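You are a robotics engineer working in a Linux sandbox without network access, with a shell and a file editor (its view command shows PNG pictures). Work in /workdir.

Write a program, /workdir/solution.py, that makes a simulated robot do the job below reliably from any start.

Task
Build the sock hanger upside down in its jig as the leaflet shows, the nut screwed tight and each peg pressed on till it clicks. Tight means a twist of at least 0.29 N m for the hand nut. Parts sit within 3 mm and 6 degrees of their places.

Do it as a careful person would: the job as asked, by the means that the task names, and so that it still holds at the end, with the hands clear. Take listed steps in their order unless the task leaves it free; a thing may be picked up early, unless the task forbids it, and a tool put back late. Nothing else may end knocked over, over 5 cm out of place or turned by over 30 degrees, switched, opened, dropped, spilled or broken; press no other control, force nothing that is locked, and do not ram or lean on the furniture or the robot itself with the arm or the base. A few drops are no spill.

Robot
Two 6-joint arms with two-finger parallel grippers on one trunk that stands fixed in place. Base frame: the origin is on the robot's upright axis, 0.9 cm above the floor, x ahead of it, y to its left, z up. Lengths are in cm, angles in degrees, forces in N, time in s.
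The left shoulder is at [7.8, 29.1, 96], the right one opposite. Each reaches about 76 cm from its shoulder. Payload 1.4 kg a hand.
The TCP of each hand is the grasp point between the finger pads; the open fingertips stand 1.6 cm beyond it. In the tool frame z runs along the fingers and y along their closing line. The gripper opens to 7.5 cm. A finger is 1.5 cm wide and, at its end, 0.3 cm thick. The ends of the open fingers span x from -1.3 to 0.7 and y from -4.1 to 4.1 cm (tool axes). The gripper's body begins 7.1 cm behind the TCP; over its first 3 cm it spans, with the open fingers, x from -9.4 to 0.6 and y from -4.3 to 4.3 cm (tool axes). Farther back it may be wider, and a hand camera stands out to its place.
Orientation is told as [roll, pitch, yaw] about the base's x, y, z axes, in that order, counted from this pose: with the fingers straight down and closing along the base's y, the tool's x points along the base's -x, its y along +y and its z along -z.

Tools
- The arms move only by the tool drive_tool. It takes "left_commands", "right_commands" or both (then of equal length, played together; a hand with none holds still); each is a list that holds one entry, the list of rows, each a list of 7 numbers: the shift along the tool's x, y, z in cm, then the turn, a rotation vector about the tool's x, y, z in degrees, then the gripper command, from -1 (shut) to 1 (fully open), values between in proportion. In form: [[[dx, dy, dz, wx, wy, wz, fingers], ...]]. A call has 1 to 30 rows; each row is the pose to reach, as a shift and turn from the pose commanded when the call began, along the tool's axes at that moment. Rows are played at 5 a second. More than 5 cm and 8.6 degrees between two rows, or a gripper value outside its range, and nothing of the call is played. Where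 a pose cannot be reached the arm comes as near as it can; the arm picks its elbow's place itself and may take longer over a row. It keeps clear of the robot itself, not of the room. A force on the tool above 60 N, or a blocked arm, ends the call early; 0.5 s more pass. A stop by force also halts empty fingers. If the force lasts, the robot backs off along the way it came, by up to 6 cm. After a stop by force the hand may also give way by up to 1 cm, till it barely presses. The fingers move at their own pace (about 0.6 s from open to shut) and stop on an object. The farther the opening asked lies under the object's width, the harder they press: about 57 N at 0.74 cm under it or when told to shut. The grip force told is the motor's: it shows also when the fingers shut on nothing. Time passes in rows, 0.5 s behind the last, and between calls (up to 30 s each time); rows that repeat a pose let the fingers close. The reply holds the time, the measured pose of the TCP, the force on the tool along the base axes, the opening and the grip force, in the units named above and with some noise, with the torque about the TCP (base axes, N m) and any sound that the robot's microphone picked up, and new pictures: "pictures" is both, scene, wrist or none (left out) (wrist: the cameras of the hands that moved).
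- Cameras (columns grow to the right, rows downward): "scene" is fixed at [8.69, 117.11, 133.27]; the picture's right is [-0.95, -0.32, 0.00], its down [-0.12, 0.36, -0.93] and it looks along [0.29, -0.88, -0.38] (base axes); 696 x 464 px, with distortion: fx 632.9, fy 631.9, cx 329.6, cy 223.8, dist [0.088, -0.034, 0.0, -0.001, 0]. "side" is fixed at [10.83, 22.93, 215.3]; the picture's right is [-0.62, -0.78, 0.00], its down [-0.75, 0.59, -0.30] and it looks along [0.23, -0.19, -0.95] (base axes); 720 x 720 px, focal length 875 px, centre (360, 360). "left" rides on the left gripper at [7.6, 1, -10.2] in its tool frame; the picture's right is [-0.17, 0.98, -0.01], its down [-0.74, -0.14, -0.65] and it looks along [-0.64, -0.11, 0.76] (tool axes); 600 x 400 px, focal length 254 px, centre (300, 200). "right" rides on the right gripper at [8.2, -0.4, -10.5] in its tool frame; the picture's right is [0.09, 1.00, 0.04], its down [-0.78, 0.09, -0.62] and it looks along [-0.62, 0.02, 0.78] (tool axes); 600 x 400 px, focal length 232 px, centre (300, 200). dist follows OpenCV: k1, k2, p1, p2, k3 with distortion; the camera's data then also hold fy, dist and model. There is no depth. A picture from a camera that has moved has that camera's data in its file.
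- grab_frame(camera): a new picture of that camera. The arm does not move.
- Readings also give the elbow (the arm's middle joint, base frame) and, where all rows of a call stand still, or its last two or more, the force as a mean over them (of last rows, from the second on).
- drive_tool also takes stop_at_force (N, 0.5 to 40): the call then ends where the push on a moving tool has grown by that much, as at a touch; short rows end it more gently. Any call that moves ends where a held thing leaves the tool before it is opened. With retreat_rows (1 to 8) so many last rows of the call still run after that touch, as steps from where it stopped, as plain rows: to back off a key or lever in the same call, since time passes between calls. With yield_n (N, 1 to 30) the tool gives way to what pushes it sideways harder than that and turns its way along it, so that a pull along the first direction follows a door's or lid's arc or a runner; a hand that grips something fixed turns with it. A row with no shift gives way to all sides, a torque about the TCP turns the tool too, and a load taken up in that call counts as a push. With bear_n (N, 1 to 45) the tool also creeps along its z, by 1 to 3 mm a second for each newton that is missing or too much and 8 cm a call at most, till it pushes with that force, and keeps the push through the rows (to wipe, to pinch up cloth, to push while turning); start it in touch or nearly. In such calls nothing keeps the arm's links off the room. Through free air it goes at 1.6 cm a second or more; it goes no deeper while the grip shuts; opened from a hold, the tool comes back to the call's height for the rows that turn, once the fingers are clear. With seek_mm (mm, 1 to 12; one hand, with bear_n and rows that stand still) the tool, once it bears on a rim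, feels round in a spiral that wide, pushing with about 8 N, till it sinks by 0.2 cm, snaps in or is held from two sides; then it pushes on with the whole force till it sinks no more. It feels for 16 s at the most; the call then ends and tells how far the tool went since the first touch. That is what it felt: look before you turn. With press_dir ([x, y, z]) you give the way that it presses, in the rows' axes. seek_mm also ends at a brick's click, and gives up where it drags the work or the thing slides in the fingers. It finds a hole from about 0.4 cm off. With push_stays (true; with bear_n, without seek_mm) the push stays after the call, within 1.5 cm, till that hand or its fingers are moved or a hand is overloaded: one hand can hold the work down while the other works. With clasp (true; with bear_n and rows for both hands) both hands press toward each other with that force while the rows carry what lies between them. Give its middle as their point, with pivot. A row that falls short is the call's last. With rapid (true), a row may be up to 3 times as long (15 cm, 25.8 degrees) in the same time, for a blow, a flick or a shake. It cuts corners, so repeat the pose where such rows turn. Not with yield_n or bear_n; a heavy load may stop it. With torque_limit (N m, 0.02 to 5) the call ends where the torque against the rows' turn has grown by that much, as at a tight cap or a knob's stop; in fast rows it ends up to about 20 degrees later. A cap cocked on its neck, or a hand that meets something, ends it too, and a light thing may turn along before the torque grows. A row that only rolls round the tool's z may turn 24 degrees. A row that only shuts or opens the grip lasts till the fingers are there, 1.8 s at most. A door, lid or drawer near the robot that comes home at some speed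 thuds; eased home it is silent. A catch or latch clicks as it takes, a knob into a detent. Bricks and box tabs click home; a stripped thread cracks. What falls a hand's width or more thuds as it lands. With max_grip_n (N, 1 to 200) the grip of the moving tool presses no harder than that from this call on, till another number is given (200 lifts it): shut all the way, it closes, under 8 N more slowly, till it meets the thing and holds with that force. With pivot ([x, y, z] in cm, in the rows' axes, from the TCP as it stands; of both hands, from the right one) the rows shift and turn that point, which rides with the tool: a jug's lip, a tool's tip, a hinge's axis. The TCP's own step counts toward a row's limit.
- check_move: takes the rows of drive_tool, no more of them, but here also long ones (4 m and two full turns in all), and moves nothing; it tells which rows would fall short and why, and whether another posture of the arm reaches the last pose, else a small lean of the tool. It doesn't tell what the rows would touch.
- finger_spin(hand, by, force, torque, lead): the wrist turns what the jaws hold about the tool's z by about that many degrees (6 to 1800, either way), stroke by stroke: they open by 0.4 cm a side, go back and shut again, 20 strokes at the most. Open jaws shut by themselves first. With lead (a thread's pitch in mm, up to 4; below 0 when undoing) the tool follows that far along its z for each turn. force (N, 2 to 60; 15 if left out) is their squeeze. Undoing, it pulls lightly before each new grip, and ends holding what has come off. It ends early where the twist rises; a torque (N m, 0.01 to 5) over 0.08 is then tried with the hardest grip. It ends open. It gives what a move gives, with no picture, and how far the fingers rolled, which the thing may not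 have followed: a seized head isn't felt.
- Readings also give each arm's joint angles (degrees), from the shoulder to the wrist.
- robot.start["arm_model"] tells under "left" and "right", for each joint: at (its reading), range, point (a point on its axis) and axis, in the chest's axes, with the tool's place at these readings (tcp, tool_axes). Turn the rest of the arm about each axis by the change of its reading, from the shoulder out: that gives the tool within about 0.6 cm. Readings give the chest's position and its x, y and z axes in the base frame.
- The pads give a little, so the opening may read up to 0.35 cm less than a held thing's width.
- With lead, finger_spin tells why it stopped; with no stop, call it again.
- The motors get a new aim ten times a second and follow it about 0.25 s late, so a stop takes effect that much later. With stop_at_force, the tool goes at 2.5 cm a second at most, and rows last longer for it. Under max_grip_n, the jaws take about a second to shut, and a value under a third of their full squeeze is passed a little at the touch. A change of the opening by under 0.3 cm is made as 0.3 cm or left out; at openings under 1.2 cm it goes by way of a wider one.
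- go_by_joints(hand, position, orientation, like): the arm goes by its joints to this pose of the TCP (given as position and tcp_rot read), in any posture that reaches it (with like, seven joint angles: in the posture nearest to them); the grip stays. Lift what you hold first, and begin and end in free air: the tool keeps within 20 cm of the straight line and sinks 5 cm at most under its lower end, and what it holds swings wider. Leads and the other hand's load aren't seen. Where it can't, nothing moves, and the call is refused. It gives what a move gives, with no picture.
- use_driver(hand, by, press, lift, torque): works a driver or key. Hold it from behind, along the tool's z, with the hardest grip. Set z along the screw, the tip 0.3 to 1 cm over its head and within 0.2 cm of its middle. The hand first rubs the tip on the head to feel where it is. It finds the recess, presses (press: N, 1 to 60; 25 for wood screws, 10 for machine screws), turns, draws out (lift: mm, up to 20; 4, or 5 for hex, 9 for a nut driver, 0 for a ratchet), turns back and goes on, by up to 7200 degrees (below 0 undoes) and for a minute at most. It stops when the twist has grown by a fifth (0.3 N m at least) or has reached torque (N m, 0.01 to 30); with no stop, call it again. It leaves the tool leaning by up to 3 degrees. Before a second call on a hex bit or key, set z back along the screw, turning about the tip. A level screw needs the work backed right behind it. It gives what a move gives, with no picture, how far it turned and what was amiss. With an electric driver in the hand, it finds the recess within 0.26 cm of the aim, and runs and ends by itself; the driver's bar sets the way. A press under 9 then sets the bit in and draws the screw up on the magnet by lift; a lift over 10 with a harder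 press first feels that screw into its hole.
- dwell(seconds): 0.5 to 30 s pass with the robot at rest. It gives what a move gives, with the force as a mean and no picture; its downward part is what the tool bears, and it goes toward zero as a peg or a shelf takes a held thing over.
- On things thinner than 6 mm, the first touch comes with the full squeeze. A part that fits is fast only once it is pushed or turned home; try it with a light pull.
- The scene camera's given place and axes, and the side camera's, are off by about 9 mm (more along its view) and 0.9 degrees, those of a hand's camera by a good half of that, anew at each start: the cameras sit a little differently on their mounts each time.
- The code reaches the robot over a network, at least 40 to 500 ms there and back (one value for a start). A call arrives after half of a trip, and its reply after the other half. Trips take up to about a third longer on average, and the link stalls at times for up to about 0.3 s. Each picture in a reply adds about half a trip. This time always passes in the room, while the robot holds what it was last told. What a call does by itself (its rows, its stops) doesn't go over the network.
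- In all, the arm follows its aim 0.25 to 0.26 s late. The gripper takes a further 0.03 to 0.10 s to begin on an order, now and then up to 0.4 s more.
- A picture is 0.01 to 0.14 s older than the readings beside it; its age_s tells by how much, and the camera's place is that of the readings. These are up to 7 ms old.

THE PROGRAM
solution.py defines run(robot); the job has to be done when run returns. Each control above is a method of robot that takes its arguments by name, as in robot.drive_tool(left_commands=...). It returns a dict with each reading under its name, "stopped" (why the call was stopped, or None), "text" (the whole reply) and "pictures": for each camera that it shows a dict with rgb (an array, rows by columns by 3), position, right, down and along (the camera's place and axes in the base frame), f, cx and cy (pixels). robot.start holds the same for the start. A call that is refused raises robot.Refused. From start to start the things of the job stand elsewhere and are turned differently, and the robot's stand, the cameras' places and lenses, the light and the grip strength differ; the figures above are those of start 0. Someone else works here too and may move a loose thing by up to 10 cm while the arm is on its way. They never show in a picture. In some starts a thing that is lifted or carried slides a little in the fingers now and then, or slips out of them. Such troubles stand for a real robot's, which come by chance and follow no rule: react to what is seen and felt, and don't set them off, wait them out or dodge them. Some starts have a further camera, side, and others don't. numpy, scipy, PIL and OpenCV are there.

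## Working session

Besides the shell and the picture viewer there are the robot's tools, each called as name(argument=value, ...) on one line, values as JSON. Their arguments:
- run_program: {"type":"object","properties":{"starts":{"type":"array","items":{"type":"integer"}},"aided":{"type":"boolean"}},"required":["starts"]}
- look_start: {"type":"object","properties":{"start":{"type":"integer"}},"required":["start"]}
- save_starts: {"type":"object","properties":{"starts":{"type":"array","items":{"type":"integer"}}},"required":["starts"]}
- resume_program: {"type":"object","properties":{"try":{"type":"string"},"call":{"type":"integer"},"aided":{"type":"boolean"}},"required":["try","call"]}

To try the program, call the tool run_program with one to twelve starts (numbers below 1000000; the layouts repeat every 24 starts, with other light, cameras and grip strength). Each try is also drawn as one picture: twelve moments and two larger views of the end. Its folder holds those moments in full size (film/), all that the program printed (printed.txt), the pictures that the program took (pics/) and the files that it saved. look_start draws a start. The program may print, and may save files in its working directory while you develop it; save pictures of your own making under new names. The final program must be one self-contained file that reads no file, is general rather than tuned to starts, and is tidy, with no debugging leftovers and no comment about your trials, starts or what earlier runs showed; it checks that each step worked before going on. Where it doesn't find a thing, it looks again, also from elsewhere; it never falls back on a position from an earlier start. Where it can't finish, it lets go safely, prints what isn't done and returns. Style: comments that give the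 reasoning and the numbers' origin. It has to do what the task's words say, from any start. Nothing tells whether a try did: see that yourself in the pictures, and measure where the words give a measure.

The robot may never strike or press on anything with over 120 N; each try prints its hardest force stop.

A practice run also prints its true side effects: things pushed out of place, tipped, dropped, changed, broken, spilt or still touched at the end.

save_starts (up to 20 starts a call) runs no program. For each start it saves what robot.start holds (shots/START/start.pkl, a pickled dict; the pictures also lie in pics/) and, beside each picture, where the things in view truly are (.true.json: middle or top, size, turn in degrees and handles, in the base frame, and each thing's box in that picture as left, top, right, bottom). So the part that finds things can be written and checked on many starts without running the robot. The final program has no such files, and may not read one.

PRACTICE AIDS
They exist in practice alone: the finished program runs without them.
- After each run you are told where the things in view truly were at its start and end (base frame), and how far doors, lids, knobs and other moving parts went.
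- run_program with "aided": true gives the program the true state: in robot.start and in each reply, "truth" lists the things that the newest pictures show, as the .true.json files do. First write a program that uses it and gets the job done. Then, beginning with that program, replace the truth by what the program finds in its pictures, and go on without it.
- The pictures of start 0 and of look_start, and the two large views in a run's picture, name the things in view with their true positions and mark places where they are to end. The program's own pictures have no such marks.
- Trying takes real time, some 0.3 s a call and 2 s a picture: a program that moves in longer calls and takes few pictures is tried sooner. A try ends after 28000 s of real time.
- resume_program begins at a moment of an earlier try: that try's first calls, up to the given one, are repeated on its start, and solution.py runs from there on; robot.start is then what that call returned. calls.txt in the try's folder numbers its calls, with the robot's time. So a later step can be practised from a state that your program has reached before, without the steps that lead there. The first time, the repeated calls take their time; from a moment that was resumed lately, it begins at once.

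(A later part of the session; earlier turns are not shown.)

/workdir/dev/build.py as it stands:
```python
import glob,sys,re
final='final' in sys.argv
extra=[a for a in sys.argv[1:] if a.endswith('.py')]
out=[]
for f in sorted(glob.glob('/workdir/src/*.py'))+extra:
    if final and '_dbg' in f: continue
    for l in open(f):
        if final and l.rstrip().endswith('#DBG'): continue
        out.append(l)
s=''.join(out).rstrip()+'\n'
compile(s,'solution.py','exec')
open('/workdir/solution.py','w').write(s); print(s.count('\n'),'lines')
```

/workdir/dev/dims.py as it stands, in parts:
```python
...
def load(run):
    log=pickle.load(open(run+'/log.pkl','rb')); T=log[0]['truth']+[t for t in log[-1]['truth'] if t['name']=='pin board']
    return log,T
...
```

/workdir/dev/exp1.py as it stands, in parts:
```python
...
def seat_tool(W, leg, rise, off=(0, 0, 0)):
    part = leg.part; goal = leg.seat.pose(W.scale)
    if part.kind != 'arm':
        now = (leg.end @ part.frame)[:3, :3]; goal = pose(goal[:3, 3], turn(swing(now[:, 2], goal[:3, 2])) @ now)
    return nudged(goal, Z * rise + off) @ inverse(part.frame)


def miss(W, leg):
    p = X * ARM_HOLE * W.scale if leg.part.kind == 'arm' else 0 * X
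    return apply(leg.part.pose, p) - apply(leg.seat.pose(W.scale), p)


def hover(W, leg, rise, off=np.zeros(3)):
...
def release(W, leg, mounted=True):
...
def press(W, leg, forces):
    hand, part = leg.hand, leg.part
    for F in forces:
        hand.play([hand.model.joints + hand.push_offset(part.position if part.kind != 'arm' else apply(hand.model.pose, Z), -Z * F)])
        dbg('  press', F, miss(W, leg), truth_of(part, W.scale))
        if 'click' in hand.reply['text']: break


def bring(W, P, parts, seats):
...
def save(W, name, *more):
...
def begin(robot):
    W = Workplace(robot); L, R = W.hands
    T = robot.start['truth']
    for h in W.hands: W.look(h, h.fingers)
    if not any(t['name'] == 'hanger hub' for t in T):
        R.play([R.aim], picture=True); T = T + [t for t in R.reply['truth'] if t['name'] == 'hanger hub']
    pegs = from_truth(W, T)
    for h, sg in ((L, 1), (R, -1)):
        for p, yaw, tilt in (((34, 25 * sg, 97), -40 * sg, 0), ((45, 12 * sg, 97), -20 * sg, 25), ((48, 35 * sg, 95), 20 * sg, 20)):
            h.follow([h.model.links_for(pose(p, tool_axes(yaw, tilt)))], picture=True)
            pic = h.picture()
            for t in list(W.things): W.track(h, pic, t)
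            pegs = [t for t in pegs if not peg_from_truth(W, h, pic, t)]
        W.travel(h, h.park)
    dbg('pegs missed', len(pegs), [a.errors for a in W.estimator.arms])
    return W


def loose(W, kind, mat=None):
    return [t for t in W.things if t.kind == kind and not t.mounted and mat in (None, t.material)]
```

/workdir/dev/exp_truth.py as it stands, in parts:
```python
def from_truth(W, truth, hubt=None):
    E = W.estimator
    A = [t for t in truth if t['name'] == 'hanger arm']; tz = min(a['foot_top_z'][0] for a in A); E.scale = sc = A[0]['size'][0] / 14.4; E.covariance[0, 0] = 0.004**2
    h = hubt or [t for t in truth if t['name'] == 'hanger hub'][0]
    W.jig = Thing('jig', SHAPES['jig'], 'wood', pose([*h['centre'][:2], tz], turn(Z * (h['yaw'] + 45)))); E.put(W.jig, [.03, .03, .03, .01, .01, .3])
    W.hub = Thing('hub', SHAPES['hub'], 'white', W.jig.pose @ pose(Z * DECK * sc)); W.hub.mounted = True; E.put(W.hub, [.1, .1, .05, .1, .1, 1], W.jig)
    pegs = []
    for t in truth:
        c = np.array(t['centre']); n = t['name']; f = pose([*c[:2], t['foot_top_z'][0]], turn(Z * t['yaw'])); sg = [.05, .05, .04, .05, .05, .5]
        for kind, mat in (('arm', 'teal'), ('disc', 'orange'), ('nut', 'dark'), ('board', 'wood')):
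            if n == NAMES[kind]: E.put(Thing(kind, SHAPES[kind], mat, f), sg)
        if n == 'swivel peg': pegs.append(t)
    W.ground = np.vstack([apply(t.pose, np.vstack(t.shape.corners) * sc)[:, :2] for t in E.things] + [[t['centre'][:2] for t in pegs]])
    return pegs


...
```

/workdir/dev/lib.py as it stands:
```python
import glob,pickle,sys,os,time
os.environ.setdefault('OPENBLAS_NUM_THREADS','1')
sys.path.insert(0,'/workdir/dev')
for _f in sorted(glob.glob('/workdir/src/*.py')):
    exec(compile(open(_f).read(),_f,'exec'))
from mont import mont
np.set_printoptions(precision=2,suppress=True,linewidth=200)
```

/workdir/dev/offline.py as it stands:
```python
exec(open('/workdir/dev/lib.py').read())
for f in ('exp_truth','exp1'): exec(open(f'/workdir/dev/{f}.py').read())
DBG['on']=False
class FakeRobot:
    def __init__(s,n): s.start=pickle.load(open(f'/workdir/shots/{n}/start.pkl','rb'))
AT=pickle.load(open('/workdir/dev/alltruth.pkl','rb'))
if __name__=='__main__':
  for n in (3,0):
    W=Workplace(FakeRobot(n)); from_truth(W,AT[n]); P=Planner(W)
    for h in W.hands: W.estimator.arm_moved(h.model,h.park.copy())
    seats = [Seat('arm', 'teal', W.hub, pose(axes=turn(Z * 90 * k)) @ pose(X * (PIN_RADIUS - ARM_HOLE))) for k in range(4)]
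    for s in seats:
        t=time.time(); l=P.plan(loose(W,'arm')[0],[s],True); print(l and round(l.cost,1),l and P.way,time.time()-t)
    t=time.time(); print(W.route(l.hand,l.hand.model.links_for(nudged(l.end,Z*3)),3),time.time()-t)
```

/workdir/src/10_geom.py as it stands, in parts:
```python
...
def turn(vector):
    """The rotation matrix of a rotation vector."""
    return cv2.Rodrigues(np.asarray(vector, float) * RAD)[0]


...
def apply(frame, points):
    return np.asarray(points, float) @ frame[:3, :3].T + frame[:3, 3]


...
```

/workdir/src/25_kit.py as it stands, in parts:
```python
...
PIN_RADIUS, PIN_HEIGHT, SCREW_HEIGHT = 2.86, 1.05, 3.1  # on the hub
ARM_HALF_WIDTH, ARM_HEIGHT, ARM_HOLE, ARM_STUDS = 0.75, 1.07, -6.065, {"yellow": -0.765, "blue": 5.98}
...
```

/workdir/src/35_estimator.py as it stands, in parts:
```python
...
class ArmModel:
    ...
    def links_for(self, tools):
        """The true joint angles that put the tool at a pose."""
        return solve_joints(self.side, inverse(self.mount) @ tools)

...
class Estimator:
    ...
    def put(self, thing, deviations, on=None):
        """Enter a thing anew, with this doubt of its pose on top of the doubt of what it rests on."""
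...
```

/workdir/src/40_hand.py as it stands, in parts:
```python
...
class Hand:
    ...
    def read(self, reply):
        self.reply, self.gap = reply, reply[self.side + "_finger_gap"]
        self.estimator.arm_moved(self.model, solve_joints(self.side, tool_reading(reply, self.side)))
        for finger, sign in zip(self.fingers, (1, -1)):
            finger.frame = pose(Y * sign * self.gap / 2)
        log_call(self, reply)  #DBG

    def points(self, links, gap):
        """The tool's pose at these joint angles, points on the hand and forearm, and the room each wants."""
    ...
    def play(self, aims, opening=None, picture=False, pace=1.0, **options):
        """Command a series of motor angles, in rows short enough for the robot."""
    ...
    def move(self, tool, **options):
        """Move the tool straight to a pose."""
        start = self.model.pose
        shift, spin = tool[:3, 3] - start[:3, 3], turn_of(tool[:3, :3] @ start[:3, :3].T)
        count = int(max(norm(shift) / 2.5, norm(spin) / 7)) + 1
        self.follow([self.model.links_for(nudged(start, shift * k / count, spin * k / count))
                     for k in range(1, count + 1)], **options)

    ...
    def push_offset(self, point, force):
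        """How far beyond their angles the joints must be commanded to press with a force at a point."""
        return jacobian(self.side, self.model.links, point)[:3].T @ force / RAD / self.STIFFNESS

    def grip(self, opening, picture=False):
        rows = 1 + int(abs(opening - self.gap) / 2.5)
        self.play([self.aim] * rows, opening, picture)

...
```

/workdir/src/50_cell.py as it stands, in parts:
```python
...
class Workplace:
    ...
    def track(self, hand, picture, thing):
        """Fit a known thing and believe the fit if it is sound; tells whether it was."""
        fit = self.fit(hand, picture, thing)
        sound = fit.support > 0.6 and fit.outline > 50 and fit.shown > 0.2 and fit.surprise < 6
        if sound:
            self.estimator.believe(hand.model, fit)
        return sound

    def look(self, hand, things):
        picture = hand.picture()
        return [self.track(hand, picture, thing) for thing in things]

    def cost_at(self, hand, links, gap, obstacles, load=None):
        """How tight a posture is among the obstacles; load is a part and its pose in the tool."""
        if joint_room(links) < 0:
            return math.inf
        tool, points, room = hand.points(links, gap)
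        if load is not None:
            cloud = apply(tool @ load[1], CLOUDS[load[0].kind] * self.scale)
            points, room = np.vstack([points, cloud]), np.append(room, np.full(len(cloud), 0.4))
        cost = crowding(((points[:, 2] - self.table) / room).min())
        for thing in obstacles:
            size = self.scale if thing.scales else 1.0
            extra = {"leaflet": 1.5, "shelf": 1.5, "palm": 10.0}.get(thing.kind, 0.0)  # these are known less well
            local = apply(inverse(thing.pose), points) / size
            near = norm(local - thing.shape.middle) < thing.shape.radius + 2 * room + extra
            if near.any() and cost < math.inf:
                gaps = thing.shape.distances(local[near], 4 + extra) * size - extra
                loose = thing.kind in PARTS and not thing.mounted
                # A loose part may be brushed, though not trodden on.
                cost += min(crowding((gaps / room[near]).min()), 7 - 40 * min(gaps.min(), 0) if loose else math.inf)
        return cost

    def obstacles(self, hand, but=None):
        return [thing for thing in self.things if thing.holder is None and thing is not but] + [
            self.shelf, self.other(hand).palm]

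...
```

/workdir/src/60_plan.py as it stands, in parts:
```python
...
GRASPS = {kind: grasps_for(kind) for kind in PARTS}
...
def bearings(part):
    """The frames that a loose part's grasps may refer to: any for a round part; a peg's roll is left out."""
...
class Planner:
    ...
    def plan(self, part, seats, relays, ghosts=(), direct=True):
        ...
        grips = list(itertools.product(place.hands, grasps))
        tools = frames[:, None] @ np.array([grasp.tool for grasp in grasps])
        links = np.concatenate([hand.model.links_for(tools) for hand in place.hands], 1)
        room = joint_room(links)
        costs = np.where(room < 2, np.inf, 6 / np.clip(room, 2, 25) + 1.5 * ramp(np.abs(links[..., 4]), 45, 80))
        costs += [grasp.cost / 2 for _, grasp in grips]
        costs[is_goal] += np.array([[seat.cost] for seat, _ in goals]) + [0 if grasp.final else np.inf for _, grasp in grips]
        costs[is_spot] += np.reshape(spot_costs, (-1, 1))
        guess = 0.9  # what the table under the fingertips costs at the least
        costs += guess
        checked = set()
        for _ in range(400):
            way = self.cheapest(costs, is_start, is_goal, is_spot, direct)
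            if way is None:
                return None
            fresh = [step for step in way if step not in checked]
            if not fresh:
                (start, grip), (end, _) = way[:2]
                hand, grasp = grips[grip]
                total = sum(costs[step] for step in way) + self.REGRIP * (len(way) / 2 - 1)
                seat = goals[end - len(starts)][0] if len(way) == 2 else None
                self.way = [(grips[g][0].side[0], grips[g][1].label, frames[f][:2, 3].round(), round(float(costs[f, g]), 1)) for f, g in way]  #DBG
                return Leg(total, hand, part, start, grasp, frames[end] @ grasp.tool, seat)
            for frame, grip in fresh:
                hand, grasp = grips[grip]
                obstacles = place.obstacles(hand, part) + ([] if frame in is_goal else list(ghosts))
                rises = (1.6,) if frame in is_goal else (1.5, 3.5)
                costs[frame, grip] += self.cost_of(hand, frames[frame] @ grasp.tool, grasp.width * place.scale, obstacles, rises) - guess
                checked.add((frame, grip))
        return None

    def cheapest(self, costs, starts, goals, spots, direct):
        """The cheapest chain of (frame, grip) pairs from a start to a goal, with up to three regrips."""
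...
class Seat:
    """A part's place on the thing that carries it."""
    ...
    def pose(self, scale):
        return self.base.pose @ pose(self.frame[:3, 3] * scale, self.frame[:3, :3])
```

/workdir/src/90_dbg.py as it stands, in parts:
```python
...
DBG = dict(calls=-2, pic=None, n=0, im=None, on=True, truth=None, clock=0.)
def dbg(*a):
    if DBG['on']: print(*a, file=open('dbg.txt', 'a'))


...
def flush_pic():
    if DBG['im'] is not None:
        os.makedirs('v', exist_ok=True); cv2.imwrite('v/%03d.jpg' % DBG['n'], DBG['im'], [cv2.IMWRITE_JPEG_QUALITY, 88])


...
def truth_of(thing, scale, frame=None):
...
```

```bash
cd /workdir && cat > dev/unpick.py <<'E'
class U(pickle.Unpickler):
    def find_class(s,m,n): return globals()[n] if m.startswith('<') else super().find_class(m,n)
def unpick(p): return U(open(p,'rb')).load()
E
cat > /tmp/a.py <<'E'
exec(open('/workdir/dev/offline.py').read().split("if __name__")[0]); exec(open('/workdir/dev/unpick.py').read())
W,seats=unpick('runs/010_start5/arms.pkl'); d=loose(W,'disc')[0]; print(W.table,W.scale,d.pose,W.hub.pose,W.jig.pose)
for a in W.estimator.arms: print(a.errors)
h=W.hands[1]
for b in bearings(d)[:3]:
  for g in GRASPS['disc'][4:]:
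    t=b@g.tool; l=h.model.links_for(t); print(l,h.points(l,6)[1][:,2].min()-W.table,[(o.kind,W.cost_at(h,l,7,[o])) for o in W.obstacles(h,d)][:2])
E
python /tmp/a.py; grep -v "^   " runs/010_start3/dbg.txt | tail -n +2 | cut -c1-150
```

```text
73.74525047434814 1.0419294406268336 [[  0.97   0.26  -0.    55.81]
 [ -0.26   0.97   0.   -14.65]
 [  0.     0.     1.    73.71]
 [  0.     0.     0.     1.  ]] [[ 0.69  0.72 -0.   38.91]
 [-0.72  0.69  0.   -7.69]
 [ 0.    0.    1.   81.68]
 [ 0.    0.    0.    1.  ]] [[ 0.69  0.72 -0.   38.9 ]
 [-0.72  0.69 -0.   -7.67]
 [-0.    0.    1.   73.75]
 [ 0.    0.    0.    1.  ]]
[ 0.23 -0.02 -0.16 -0.01 -0.51  0.03 -0.25  0.09  0.33  0.11  0.06  0.08  0.07  0.43  0.21 -0.1  -0.29  0.44  0.24  0.22  0.26  0.15  0.12  0.05 -0.02  0.05  0.14  0.14  0.04  0.06  0.05  0.06  0.04
  0.02]
[-1.   -0.12 -0.24 -0.22 -0.53  0.2   0.73 -0.13 -0.2  -0.09 -0.32  0.72  0.54 -0.29 -0.16 -1.88 -1.78  1.78  0.17 -0.01  0.14 -0.    0.15  0.03  0.06  0.04  0.11  0.07  0.    0.    0.    0.    0.
  0.  ]
[ 16.47  73.47 -51.38  58.1   -5.91  31.16] 0.15753737389451317 [('jig', np.float64(1.9720281263467947)), ('hub', np.float64(1.9183173704487106))]
[ 18.7   59.47 -22.25  32.95 -12.76  31.67] 0.15277125542009173 [('jig', np.float64(inf)), ('hub', np.float64(inf))]
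[ 20.71  53.34  -6.99  15.47 -18.8   31.16] 0.15191555891611586 [('jig', np.float64(inf)), ('hub', np.float64(inf))]
[ 22.82  50.11   4.95  -1.82 -25.    29.62] 0.153923235356217 [('jig', np.float64(inf)), ('hub', np.float64(2.408705689364644))]
[ 16.6   72.97 -50.31  56.28  -3.09  16.52] 0.15756504724866716 [('jig', np.float64(2.2066260718150086)), ('hub', np.float64(1.6995120182150423))]
[ 17.84  57.96 -18.93  28.48  -6.89  16.7 ] 0.15279916760665913 [('jig', np.float64(3.3832822744109894)), ('hub', np.float64(1.955588871184259))]
[ 18.97  51.42  -2.45   8.99 -10.26  16.28] 0.1519436937337133 [('jig', np.float64(inf)), ('hub', np.float64(1.9315029903994283))]
[ 20.19  48.08  10.43 -10.19 -13.71  15.23] 0.1539515462000054 [('jig', np.float64(inf)), ('hub', np.float64(1.792102713252787))]
[ 16.74  72.78 -49.89  55.56  -0.05   1.97] 0.1575366640117153 [('jig', np.float64(2.207412096418341)), ('hub', np.float64(1.700324166634473))]
[ 16.89  57.39 -17.67  26.73  -0.51   2.05] 0.152770532771072 [('jig', np.float64(2.377117968623662)), ('hub', np.float64(1.8239184567208824))]
[17.03 50.72 -0.73  6.47 -0.94  2.04] 0.15191482436685533 [('jig', np.float64(3.7225378534333715)), ('hub', np.float64(1.8473489592724301))]
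[ 17.18  47.37  12.5  -13.4   -1.38   1.96] 0.1539224913978927 [('jig', np.float64(inf)), ('hub', np.float64(1.7929912359044433))]
PLAN 1.5524311335070329 True
PICK arm teal right (-2.4, 0.22, 0, 34) [41.11 18.09 74.61]
  at grasp err [ 0.13 -0.08  0.19] TRUE-est [-0.01  0.03  0.  ] tilt 0/0 yaw 93.0/93 foot [74.6, 76.7]
  lifted gap 1.39 TRUE-est [ 0.05  0.01 -0.1 ] tilt 1/2 yaw 93.0/94 foot [76.7, 79.0]
  hover [-0.26 -0.08  1.23] TRUE-est [ 0.24 -0.08 -0.03] tilt 1/1 yaw -42.0/-42 foot [83.1, 85.2]
  hover [-0.17 -0.02  1.24] TRUE-est [ 0.16 -0.13 -0.03] tilt 1/1 yaw -42.0/-42 foot [83.1, 85.2]
  hover [-0.19 -0.02  1.18] TRUE-est [ 0.18 -0.13  0.01] tilt 1/1 yaw -42.0/-42 foot [83.0, 85.1]
  down 0.8 [-0.19 -0.04  0.63] TRUE-est [ 0.2  -0.1   0.05] tilt 1/0 yaw -42.0/-42 foot [82.6, 84.7]
  down 0.05 [-0.07 -0.    0.09] TRUE-est [ 0.17 -0.05  0.09] tilt 1/0 yaw -42.0/-42 foot [82.1, 84.2]
  press 6 [-0.09  0.04  0.06] TRUE-est [ 0.19 -0.09  0.13] tilt 1/0 yaw -42.0/-42 foot [82.0, 84.1]
  released [-0.03  0.05  0.18] TRUE-est [ 0.11 -0.1   0.05] tilt 0/1 yaw -42.0/-42 foot [82.0, 84.1] | hub TRUE-est [-0.02 -0.1   0.03] tilt 0/0 yaw -
PLAN 1.7296663157785361 True
PICK arm teal right (-2.4, 0.22, 180, 12) [27.16  2.88 74.6 ]
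  at grasp err [-0.02  0.02 -0.05] TRUE-est [0.04 0.01 0.01] tilt 0/0 yaw -84.0/-84 foot [74.6, 76.7]
  lifted gap 1.39 TRUE-est [-0.05 -0.03  0.03] tilt 0/1 yaw -84.0/-84 foot [77.8, 79.9]
  hover [0.06 0.11 1.44] TRUE-est [ 0.01 -0.06  0.05] tilt 1/0 yaw 138.0/138 foot [83.4, 85.5]
  hover [ 0.11 -0.05  1.54] TRUE-est [ 0.04 -0.12  0.06] tilt 1/0 yaw 138.0/138 foot [83.5, 85.6]
  hover [ 0.09 -0.06  1.55] TRUE-est [ 0.07 -0.12  0.04] tilt 1/0 yaw 138.0/138 foot [83.5, 85.6]
  down 0.8 [ 0.02 -0.08  1.08] TRUE-est [ 0.04 -0.09  0.12] tilt 1/0 yaw 138.0/138 foot [83.0, 85.1]
  down 0.05 [ 0.03 -0.05  1.04] TRUE-est [ 0.03 -0.11  0.16] tilt 1/0 yaw 138.0/138 foot [83.0, 85.1]
  press 6 [-0.   -0.07  1.04] TRUE-est [ 0.06 -0.09  0.16] tilt 1/0 yaw 138.0/138 foot [83.0, 85.1]
  released [-0.11 -0.09  1.49] TRUE-est [ 0.13 -0.02 -0.74] tilt 0/7 yaw 137.0/136 foot [82.0, 84.1] | hub TRUE-est [-0.02 -0.1   0.02] tilt 0/0 yaw -
PLAN 1.771415883539 True
PICK arm teal right (-2.4, 0.22, 180, 12) [38.61  3.42 74.6 ]
  at grasp err [0.03 0.03 0.04] TRUE-est [-0.01 -0.02  0.02] tilt 0/0 yaw 167.0/167 foot [74.6, 76.7]
  lifted gap 1.39 TRUE-est [-0.24 -0.05 -0.  ] tilt 0/1 yaw 167.0/167 foot [78.0, 80.2]
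  hover [ 0.01 -0.04  1.4 ] TRUE-est [-0.05 -0.19  0.05] tilt 1/0 yaw -133.0/-132 foot [83.3, 85.5]
  down 0.8 [ 0.05 -0.03  0.95] TRUE-est [-0.09 -0.19  0.04] tilt 1/0 yaw -133.0/-132 foot [82.8, 85.1]
  down 0.05 [ 0.03 -0.02  0.19] TRUE-est [-0.07 -0.1   0.11] tilt 1/0 yaw -132.0/-132 foot [82.0, 84.3]
  press 6 [ 0.01 -0.03  0.18] TRUE-est [-0.05 -0.09  0.12] tilt 1/0 yaw -132.0/-132 foot [82.0, 84.3]
  released [-0.01 -0.04  0.05] TRUE-est [-0.01 -0.09  0.18] tilt 0/1 yaw -132.0/-132 foot [82.0, 84.1] | hub TRUE-est [-0.02 -0.09  0.01] tilt 0/0 yaw
PLAN 8.78924664521017 False
PICK arm teal left (-2.4, 0.22, 0, -12) [31.91 18.11 74.6 ]
  at grasp err [-0.02  0.06 -0.09] TRUE-est [-0.01 -0.    0.02] tilt 0/0 yaw -89.0/-89 foot [74.6, 76.7]
  lifted gap 1.39 TRUE-est [ 0.07 -0.09  0.03] tilt 0/2 yaw -89.0/-89 foot [78.1, 80.1]
  released  TRUE-est [-0.01 -0.13 -0.12] tilt 0/1 yaw 0.0/0 foot [74.6, 76.7] | hub TRUE-est [-0.02 -0.09  0.  ] tilt 0/0 yaw -87.0/-42 foot [75.8, 85
```

```bash
cd /workdir && python - <<'E'
import pickle
A=pickle.load(open('dev/alltruth.pkl','rb'))
for n in (3,5): print([(t['name'],t['size'],t['foot_top_z']) for t in A[n] if t['name'] in('hanger arm','hanger hub')][3:])
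s=open('src/60_plan.py').read()
s=s.replace('''        guess = 0.9  # what the table under the fingertips costs at the least
        costs += guess
        checked = set()
        for _ in range(400):
            way = self.cheapest(costs, is_start, is_goal, is_spot, direct)
''','''        unchecked = np.ones(costs.shape, bool)
        for count in range(600):
            # The longer the search, the more it favours what it has checked already.
            way = self.cheapest(costs + unchecked * (0.5 + 0.04 * count), is_start, is_goal, is_spot, direct)
''').replace("if step not in checked]","if unchecked[step]]").replace("rises) - guess\n                checked.add((frame, grip))","rises)\n                unchecked[frame, grip] = False")
open('src/60_plan.py','w').write(s)
s=open('src/50_cell.py').read()
s=s.replace('''    def cost_at(''','''    def calibrate(self, hand):
        """Find a camera's place on its bracket from the fingers, seen wide open and nearly shut."""
        prior = self.estimator.covariance.copy()
        picture = hand.picture()
        for _ in range(3):  # the first rounds only bring the guess near enough for the last to be linear
            self.estimator.covariance = prior.copy()
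            for finger in hand.fingers:
                self.track(hand, picture, finger)
        hand.grip(2.0, picture=True)
        self.look(hand, hand.fingers)

    def cost_at(''')
open('src/50_cell.py','w').write(s)
s=open('dev/exp1.py').read()
s=s.replace("W.look(h, h.fingers)\n","W.calibrate(h)\n").replace("tilt)))], picture=True)","tilt)))], opening=7.5, picture=True)")
s+='''

def seek(W, leg, mm=6, n=5):
    hand = leg.hand; t = DBG['clock']
    hand.play([hand.model.joints + hand.push_offset(apply(hand.model.pose, Z), -Z * 2)])
    try: hand.play([hand.aim] * 2, bear_n=n, seek_mm=mm, press_dir=[float(v) for v in -hand.model.pose[2, :3]])
    except Setback as e: pass
    dbg('  SEEK', '%.1fs' % (DBG['clock'] - t), miss(W, leg), truth_of(leg.part, W.scale), hand.reply['stopped'], [l for l in hand.reply['text'].split('\\n') if not l.startswith(('left', 'right', 'chest', 'clock'))])
    hand.aim, hand.strayed = hand.model.joints + hand.push_offset(apply(hand.model.pose, Z), -Z * 3), True
'''
open('dev/exp1.py','w').write(s)
E
cat > dev/exp1_run.py <<'E'


def run(robot):
    try:
        W = begin(robot); P = Planner(W)
        seats = [Seat('arm', 'teal', W.hub, pose(axes=turn(Z * 90 * k)) @ pose(X * (PIN_RADIUS - ARM_HOLE))) for k in range(4)]
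        def fix(leg):
            leg.part.frame = leg.seat.pose(W.scale); W.estimator.put(leg.part, [.05, .05, .03, .3, .3, 1], leg.seat.base); W.look(leg.hand, [leg.part])
        def down(leg, rises):
            for rise in rises:
                leg.hand.move(seat_tool(W, leg, rise)); dbg('  down', rise, miss(W, leg), truth_of(leg.part, W.scale))
        for k in range(2):
            leg = bring(W, P, loose(W, 'arm'), [s for s in seats if not s.part])
            hover(W, leg, 1.6, np.array([0.25, 0, 0]))
            down(leg, (0.8, 0.5))
            if miss(W, leg)[2] > 0.8: seek(W, leg)
            release(W, leg); fix(leg)
        save(W, 'arms', seats)
        k = 0
        for colour in ('yellow', 'blue'):
            studs = [Seat('peg', colour, s.part, pose((ARM_STUDS[colour], 0, ARM_HEIGHT))) for s in seats if s.part]
            for i in range(2):
                leg = bring(W, P, loose(W, 'peg', colour), [s for s in studs if not s.part]); dbg(P.way)
                save(W, 'peg%d' % k, seats, leg); k += 1
                hover(W, leg, 1.5)
                down(leg, (0.8, 0.4))
                press(W, leg, [5, 7])
                if miss(W, leg)[2] > 0.75: seek(W, leg)
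                press(W, leg, [10, 13, 16, 20, 25, 30])
                release(W, leg)
    finally:
        flush_pic()
E
python dev/build.py dev/exp_truth.py dev/exp1.py dev/exp1_run.py
```

```text
[('hanger arm', [13.9, 1.5, 2.0], [74.6, 76.7]), ('hanger hub', [8.9, 8.9, 9.2], [75.8, 85.0])]
[('hanger arm', [15.1, 1.6, 2.2], [73.7, 75.9]), ('hanger hub', [9.6, 9.6, 9.9], [74.9, 84.9])]
1460 lines
```

run_program(starts=[3,5], aided=true)

```text
start 3: the program crashed; ended at 182 s after 98 calls; force stops 0; side effects: hanger yellow is still touched; hanger hub is still touched; picture: runs/011_start3/film.png
truly, at the start (base frame, cm): hanger arm middle [31.9, 18.1, 75.6], turned -89.0 degrees; hanger arm middle [41.1, 18.1, 75.6], turned 93.0 degrees; hanger arm middle [27.2, 2.9, 75.6], turned -84.0 degrees; hanger arm middle [38.6, 3.4, 75.6], turned 167.0 degrees; clamp disc middle [61.9, 6.8, 75.0], turned 38.0 degrees; swivel peg middle [38.4, -27.2, 75.3], turned -108.0 degrees; swivel peg middle [58.3, -43.1, 75.3], turned 177.0 degrees; swivel peg middle [51.4, -36.0, 75.7], turned -6.0 degrees; swivel peg middle [64.4, -17.1, 75.3], turned 169.0 degrees; swivel peg middle [63.9, -12.8, 75.3], turned 7.0 degrees; swivel peg middle [52.9, -52.1, 75.3], turned -111.0 degrees; swivel peg middle [29.8, -27.2, 75.3], turned 75.0 degrees; swivel peg middle [36.1, -32.9, 76.2], turned -38.0 degrees; hand nut middle [66.4, -32.5, 75.9], turned 64.0 degrees; swivel peg middle [32.5, -37.6, 75.3], turned 175.0 degrees; hanger hub middle [45.4, -12.1, 80.4], turned -87.0 degrees
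truly, at the end (base frame, cm): hanger arm middle [31.9, 18.1, 75.6], turned -89.0 degrees; hanger arm middle [54.7, -12.7, 76.6], turned 50.0 degrees; hanger arm middle [27.2, 2.9, 75.6], turned -84.0 degrees; hanger arm middle [39.0, -6.3, 83.1], turned 137.0 degrees; clamp disc middle [61.9, 6.8, 75.0], turned 38.0 degrees; swivel peg middle [50.4, -18.5, 81.7], turned -104.0 degrees; swivel peg middle [58.3, -43.1, 75.3], turned 177.0 degrees; swivel peg middle [51.4, -36.0, 75.7], turned -6.0 degrees; swivel peg middle [64.4, -17.1, 75.3], turned 169.0 degrees; swivel peg middle [63.9, -12.8, 75.3], turned 7.0 degrees; swivel peg middle [52.9, -52.1, 75.3], turned -111.0 degrees; swivel peg middle [29.8, -27.2, 75.3], turned 75.0 degrees; swivel peg middle [36.1, -32.9, 76.2], turned -38.0 degrees; hand nut middle [66.4, -32.5, 75.9], turned 64.0 degrees; swivel peg middle [32.5, -37.6, 75.3], turned 175.0 degrees; hanger hub middle [45.4, -12.1, 80.4], turned -87.0 degrees
Traceback (most recent call last):
  File "solution.py", line 1457, in run
    press(W, leg, [10, 13, 16, 20, 25, 30])
    ~~~~~^^^^^^^^^^^^^^^^^^^^^^^^^^^^^^^^^^
  File "solution.py", line 1364, in press
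    hand.play([hand.model.joints + hand.push_offset(part.position if part.kind != 'arm' else apply(hand.model.pose, Z), -Z * F)])
    ~~~~~~~~~^^^^^^^^^^^^^^^^^^^^^^^^^^^^^^^^^^^^^^^^^^^^^^^^^^^^^^^^^^^^^^^^^^^^^^^^^^^^^^^^^^^^^^^^^^^^^^^^^^^^^^^^^^^^^^^^^^^^
  File "solution.py", line 823, in play
    raise Setback(f"the {self.side} arm stopped: {self.reply['stopped'] or 'out of reach'}")
<run_path>.Setback: the right arm stopped: stopped in row 2 (right hand): the arm was blocked (hand on something outside); the commanded pose is now the measured one

start 5: the program crashed; ended at 126 s after 80 calls; force stops 0; side effects: none; picture: runs/011_start5/film.png
truly, at the start (base frame, cm): hanger arm middle [21.6, 17.2, 74.8], turned -89.0 degrees; hanger arm middle [32.6, 8.6, 74.8], turned 7.0 degrees; hanger arm middle [39.1, 17.3, 74.8], turned -62.0 degrees; hanger arm middle [32.3, 27.8, 74.8], turned -90.0 degrees; clamp disc middle [55.8, -14.6, 74.1], turned -15.0 degrees; swivel peg middle [27.6, -40.9, 74.9], turned 177.0 degrees; swivel peg middle [56.8, -20.9, 74.5], turned 29.0 degrees; swivel peg middle [42.1, -36.6, 75.4], turned -56.0 degrees; swivel peg middle [53.5, -33.9, 74.5], turned -70.0 degrees; swivel peg middle [25.9, -14.6, 75.4], turned 179.0 degrees; swivel peg middle [26.5, -8.9, 75.5], turned -97.0 degrees; swivel peg middle [31.6, -50.7, 74.5], turned -101.0 degrees; swivel peg middle [47.3, -33.6, 74.9], turned 11.0 degrees; hand nut middle [26.3, -0.3, 76.0], turned 60.0 degrees; swivel peg middle [42.8, -40.8, 75.4], turned -24.0 degrees; hanger hub middle [38.9, -7.7, 79.9], turned -91.0 degrees
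truly, at the end (base frame, cm): hanger arm middle [21.6, 17.2, 74.8], turned -89.0 degrees; hanger arm middle [32.6, 8.6, 74.8], turned 7.0 degrees; hanger arm middle [32.1, -14.2, 82.8], turned -136.0 degrees; hanger arm middle [45.5, -1.1, 82.8], turned 46.0 degrees; clamp disc middle [55.8, -14.6, 74.1], turned -15.0 degrees; swivel peg middle [27.6, -40.9, 74.9], turned 177.0 degrees; swivel peg middle [56.8, -20.9, 74.5], turned 29.0 degrees; swivel peg middle [42.1, -36.6, 75.4], turned -56.0 degrees; swivel peg middle [53.5, -33.9, 74.5], turned -70.0 degrees; swivel peg middle [25.9, -14.6, 75.4], turned 179.0 degrees; swivel peg middle [26.5, -8.9, 75.5], turned -97.0 degrees; swivel peg middle [31.6, -50.7, 74.5], turned -101.0 degrees; swivel peg middle [47.3, -33.6, 74.9], turned 11.0 degrees; hand nut middle [26.3, -0.3, 76.0], turned 60.0 degrees; swivel peg middle [42.8, -40.8, 75.4], turned -24.0 degrees; hanger hub middle [38.9, -7.7, 79.9], turned -91.0 degrees
Traceback (most recent call last):
  File "solution.py", line 1451, in run
    leg = bring(W, P, loose(W, 'peg', colour), [s for s in studs if not s.part]); dbg(P.way)
  File "solution.py", line 1372, in bring
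    leg = min(legs, key=lambda l: l.cost); dbg('PLAN', leg.cost, leg.seat is not None)
ValueError: min() iterable argument is empty
```

```bash
cd /workdir && for d in $(ls -d runs/*|tail -2); do grep -E -v "^   |at grasp|PLAN" $d/dbg.txt | tail -n +2 | cut -c1-330; grep -E "sound|click" $d/dbg.txt | cut -c1-250; done
```

```text
PICK arm teal right (-2.4, 0.22, 0, 34) [41.11 18.08 74.61]
  lifted gap 1.39 TRUE-est [ 0.07  0.15 -0.07] tilt 0/1 yaw 94.0/94 foot [77.1, 79.2]
  hover [0.13 0.1  1.46] TRUE-est [ 0.07 -0.14 -0.06] tilt 0/1 yaw -42.0/-42 foot [83.2, 85.3]
  hover [0.23 0.08 1.28] TRUE-est [ 0.09 -0.11 -0.01] tilt 0/0 yaw -42.0/-42 foot [83.2, 85.2]
  down 0.8 [0.24 0.07 1.19] TRUE-est [ 0.1  -0.09 -0.07] tilt 1/1 yaw -42.0/-42 foot [83.1, 85.2]
  down 0.5 [0.19 0.08 1.04] TRUE-est [ 0.14 -0.11  0.07] tilt 1/1 yaw -42.0/-42 foot [83.1, 85.2]
  SEEK 19.3s [ 0.35 -0.06  1.04] TRUE-est [0.13 0.05 0.  ] tilt 3/2 yaw -41.0/-41 foot [83.0, 85.2] None ['the right tool went since the first touch: [0.09, 0.03, -0.01]']
  released [ 0.39 -0.06  1.08] TRUE-est [-0.59 -0.64 -0.66] tilt 17/3 yaw -38.0/-41 foot [82.0, 85.1] | hub TRUE-est [-0.    0.    0.01] tilt 0/0 yaw -87.0/-42 foot [75.8, 85.0]
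PICK arm teal right (-2.4, 0.22, 180, 0) [38.6   3.42 74.6 ]
  lifted gap 1.4 TRUE-est [ 0.09 -0.1   0.1 ] tilt 0/2 yaw 167.0/167 foot [77.7, 79.7]
  hover [0.33 0.08 1.53] TRUE-est [-0.04 -0.03  0.13] tilt 1/0 yaw 138.0/138 foot [83.5, 85.8]
  hover [ 0.14 -0.01  1.4 ] TRUE-est [-0.06 -0.05  0.15] tilt 2/0 yaw 138.0/138 foot [83.4, 85.7]
  hover [0.26 0.02 1.5 ] TRUE-est [-0.07  0.03  0.16] tilt 1/0 yaw 138.0/138 foot [83.5, 85.8]
  down 0.8 [-0.02 -0.06  0.71] TRUE-est [-0.01 -0.01  0.14] tilt 2/0 yaw 138.0/138 foot [82.7, 85.0]
  down 0.5 [0.05 0.   0.67] TRUE-est [-0.06 -0.06  0.2 ] tilt 1/0 yaw 138.0/138 foot [82.7, 84.9]
  released [-0.08 -0.02  0.19] TRUE-est [-0.   -0.03  0.06] tilt 0/1 yaw 137.0/137 foot [82.0, 84.1] | hub TRUE-est [-0.   -0.09 -0.01] tilt 0/0 yaw -86.0/-42 foot [75.8, 85.0]
SAVED arms clock 134.3
PICK peg yellow right (2.85, -0.47, 0, -24) [ 35.95 -26.4   75.44]
  lifted gap 1.3 TRUE-est [0.09 0.01 0.04] tilt 93/93 yaw -108.0/-164 foot [77.9, 79.7]
[('r', (2.85, -0.47, 0, -24), array([ 36., -26.]), 1.9), ('r', (2.85, -0.47, 0, -24), array([ 51., -17.]), 0.6)]
SAVED peg0 clock 148.9
  hover [-0.05  0.05  1.45] TRUE-est [-0.28 -0.18  0.05] tilt 2/0 yaw -102.0/-17 foot [84.5, 89.7]
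  down 0.8 [0.28 0.12 1.28] TRUE-est [-0.27 -0.04  0.22] tilt 3/1 yaw -102.0/-17 foot [84.5, 89.7]
  down 0.4 [0.51 0.24 1.25] TRUE-est [-0.27 -0.04  0.25] tilt 3/2 yaw -102.0/-17 foot [84.5, 89.8]
  press 5 [0.51 0.28 1.2 ] TRUE-est [-0.17 -0.07  0.3 ] tilt 4/2 yaw -102.0/-17 foot [84.4, 89.7]
  press 7 [0.47 0.3  1.13] TRUE-est [-0.14 -0.1   0.37] tilt 4/2 yaw -102.0/-17 foot [84.4, 89.7]
  SEEK 11.7s [-0.26 -0.79 -3.94] TRUE-est [-0.17 -0.09  0.25] tilt 4/3 yaw -102.0/-17 foot [79.2, 84.6] stopped in row 2 (right hand): it sank and bears again, or is held from two sides; the commanded pose is now the measured one ['the right tool went since the first touch: [-1.47, -1.44, -5.02]', 'stopped in row 2 (right hand):
  press 10 [-0.33 -0.71 -4.14] TRUE-est [-0.11 -0.17  0.44] tilt 4/2 yaw -102.0/-17 foot [79.2, 84.6]
  press 13 [-0.43 -0.71 -4.3 ] TRUE-est [-0.13 -0.17  0.61] tilt 4/2 yaw -102.0/-17 foot [79.2, 84.6]
  press 16 [-0.53 -0.71 -4.44] TRUE-est [-0.04 -0.16  0.74] tilt 4/2 yaw -103.0/-17 foot [79.2, 84.6]
  press 20 [-0.69 -0.68 -4.66] TRUE-est [ 0.1  -0.17  0.97] tilt 4/2 yaw -103.0/-17 foot [79.2, 84.5]
  press 25 [-1.09 -0.71 -5.31] TRUE-est [ 0.45 -0.22  1.51] tilt 5/2 yaw -103.0/-17 foot [79.1, 84.5]
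PICK arm teal left (-2.4, 0.22, 0, 12) [32.32 27.83 73.7 ]
  lifted gap 1.51 TRUE-est [-0.05 -0.12  0.03] tilt 0/1 yaw -90.0/-90 foot [77.1, 79.3]
  hover [0.11 0.05 1.58] TRUE-est [ 0.04  0.12 -0.07] tilt 0/0 yaw 44.0/44 foot [83.1, 85.4]
  hover [0.04 0.08 1.55] TRUE-est [ 0.03  0.07 -0.04] tilt 0/1 yaw 44.0/44 foot [83.1, 85.4]
  hover [0.12 0.11 1.29] TRUE-est [ 0.06  0.14 -0.1 ] tilt 0/1 yaw 44.0/44 foot [82.8, 85.0]
  down 0.8 [0.06 0.01 1.24] TRUE-est [ 0.13  0.23 -0.05] tilt 0/0 yaw 44.0/44 foot [82.8, 85.0]
  down 0.5 [ 0.06 -0.02  1.23] TRUE-est [ 0.12  0.26 -0.05] tilt 1/1 yaw 44.0/44 foot [82.8, 85.1]
  SEEK 16.6s [-0.17 -0.09  0.12] TRUE-est [0.07 0.23 0.02] tilt 4/5 yaw 45.0/45 foot [81.7, 84.0] stopped in row 2 (left hand): it sank and bears again, or is held from two sides; the commanded pose is now the measured one ['the left tool went since the first touch: [-0.39, 0.04, -1.06]', 'stopped in row 2 (left hand): it sank a
  released [-0.15 -0.09  0.4 ] TRUE-est [ 0.    0.25 -0.21] tilt 0/2 yaw 45.0/45 foot [81.7, 83.9] | hub TRUE-est [-0.03  0.11 -0.04] tilt 0/0 yaw -90.0/-46 foot [74.9, 84.9]
PICK arm teal left (-2.4, 0.22, 0, 12) [39.14 17.3  73.68]
  lifted gap 1.53 TRUE-est [-0.1  -0.07  0.03] tilt 1/1 yaw -62.0/-62 foot [76.9, 79.2]
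  hover [0.02 0.1  0.94] TRUE-est [-0.11  0.   -0.2 ] tilt 2/1 yaw -136.0/-136 foot [82.1, 84.7]
  hover [-0.    0.1   0.84] TRUE-est [-0.18  0.09 -0.11] tilt 1/1 yaw -136.0/-136 foot [82.1, 84.6]
  hover [ 0.15 -0.06  1.77] TRUE-est [-0.23  0.15 -0.24] tilt 1/0 yaw -136.0/-135 foot [82.9, 85.5]
  down 0.8 [0.11 0.03 0.9 ] TRUE-est [-0.28  0.14 -0.28] tilt 2/0 yaw -136.0/-136 foot [82.0, 84.6]
  down 0.5 [-0.01 -0.07  0.87] TRUE-est [-0.14  0.23 -0.25] tilt 2/0 yaw -136.0/-136 foot [82.0, 84.6]
  SEEK 5.6s [-0.08 -0.14  0.2 ] TRUE-est [-0.18  0.08 -0.13] tilt 0/0 yaw -136.0/-136 foot [81.7, 84.0] stopped in row 2 (left hand): it sank and bears again, or is held from two sides; the commanded pose is now the measured one ['the left tool went since the first touch: [-0.08, -0.15, -0.57]', 'stopped in row 2 (left hand): it
  released [-0.23 -0.18  0.59] TRUE-est [ 0.11  0.15 -0.18] tilt 0/3 yaw -136.0/-136 foot [81.7, 83.9] | hub TRUE-est [-0.04 -0.02 -0.04] tilt 0/0 yaw -91.0/-46 foot [74.9, 84.9]
SAVED arms clock 126.3
```

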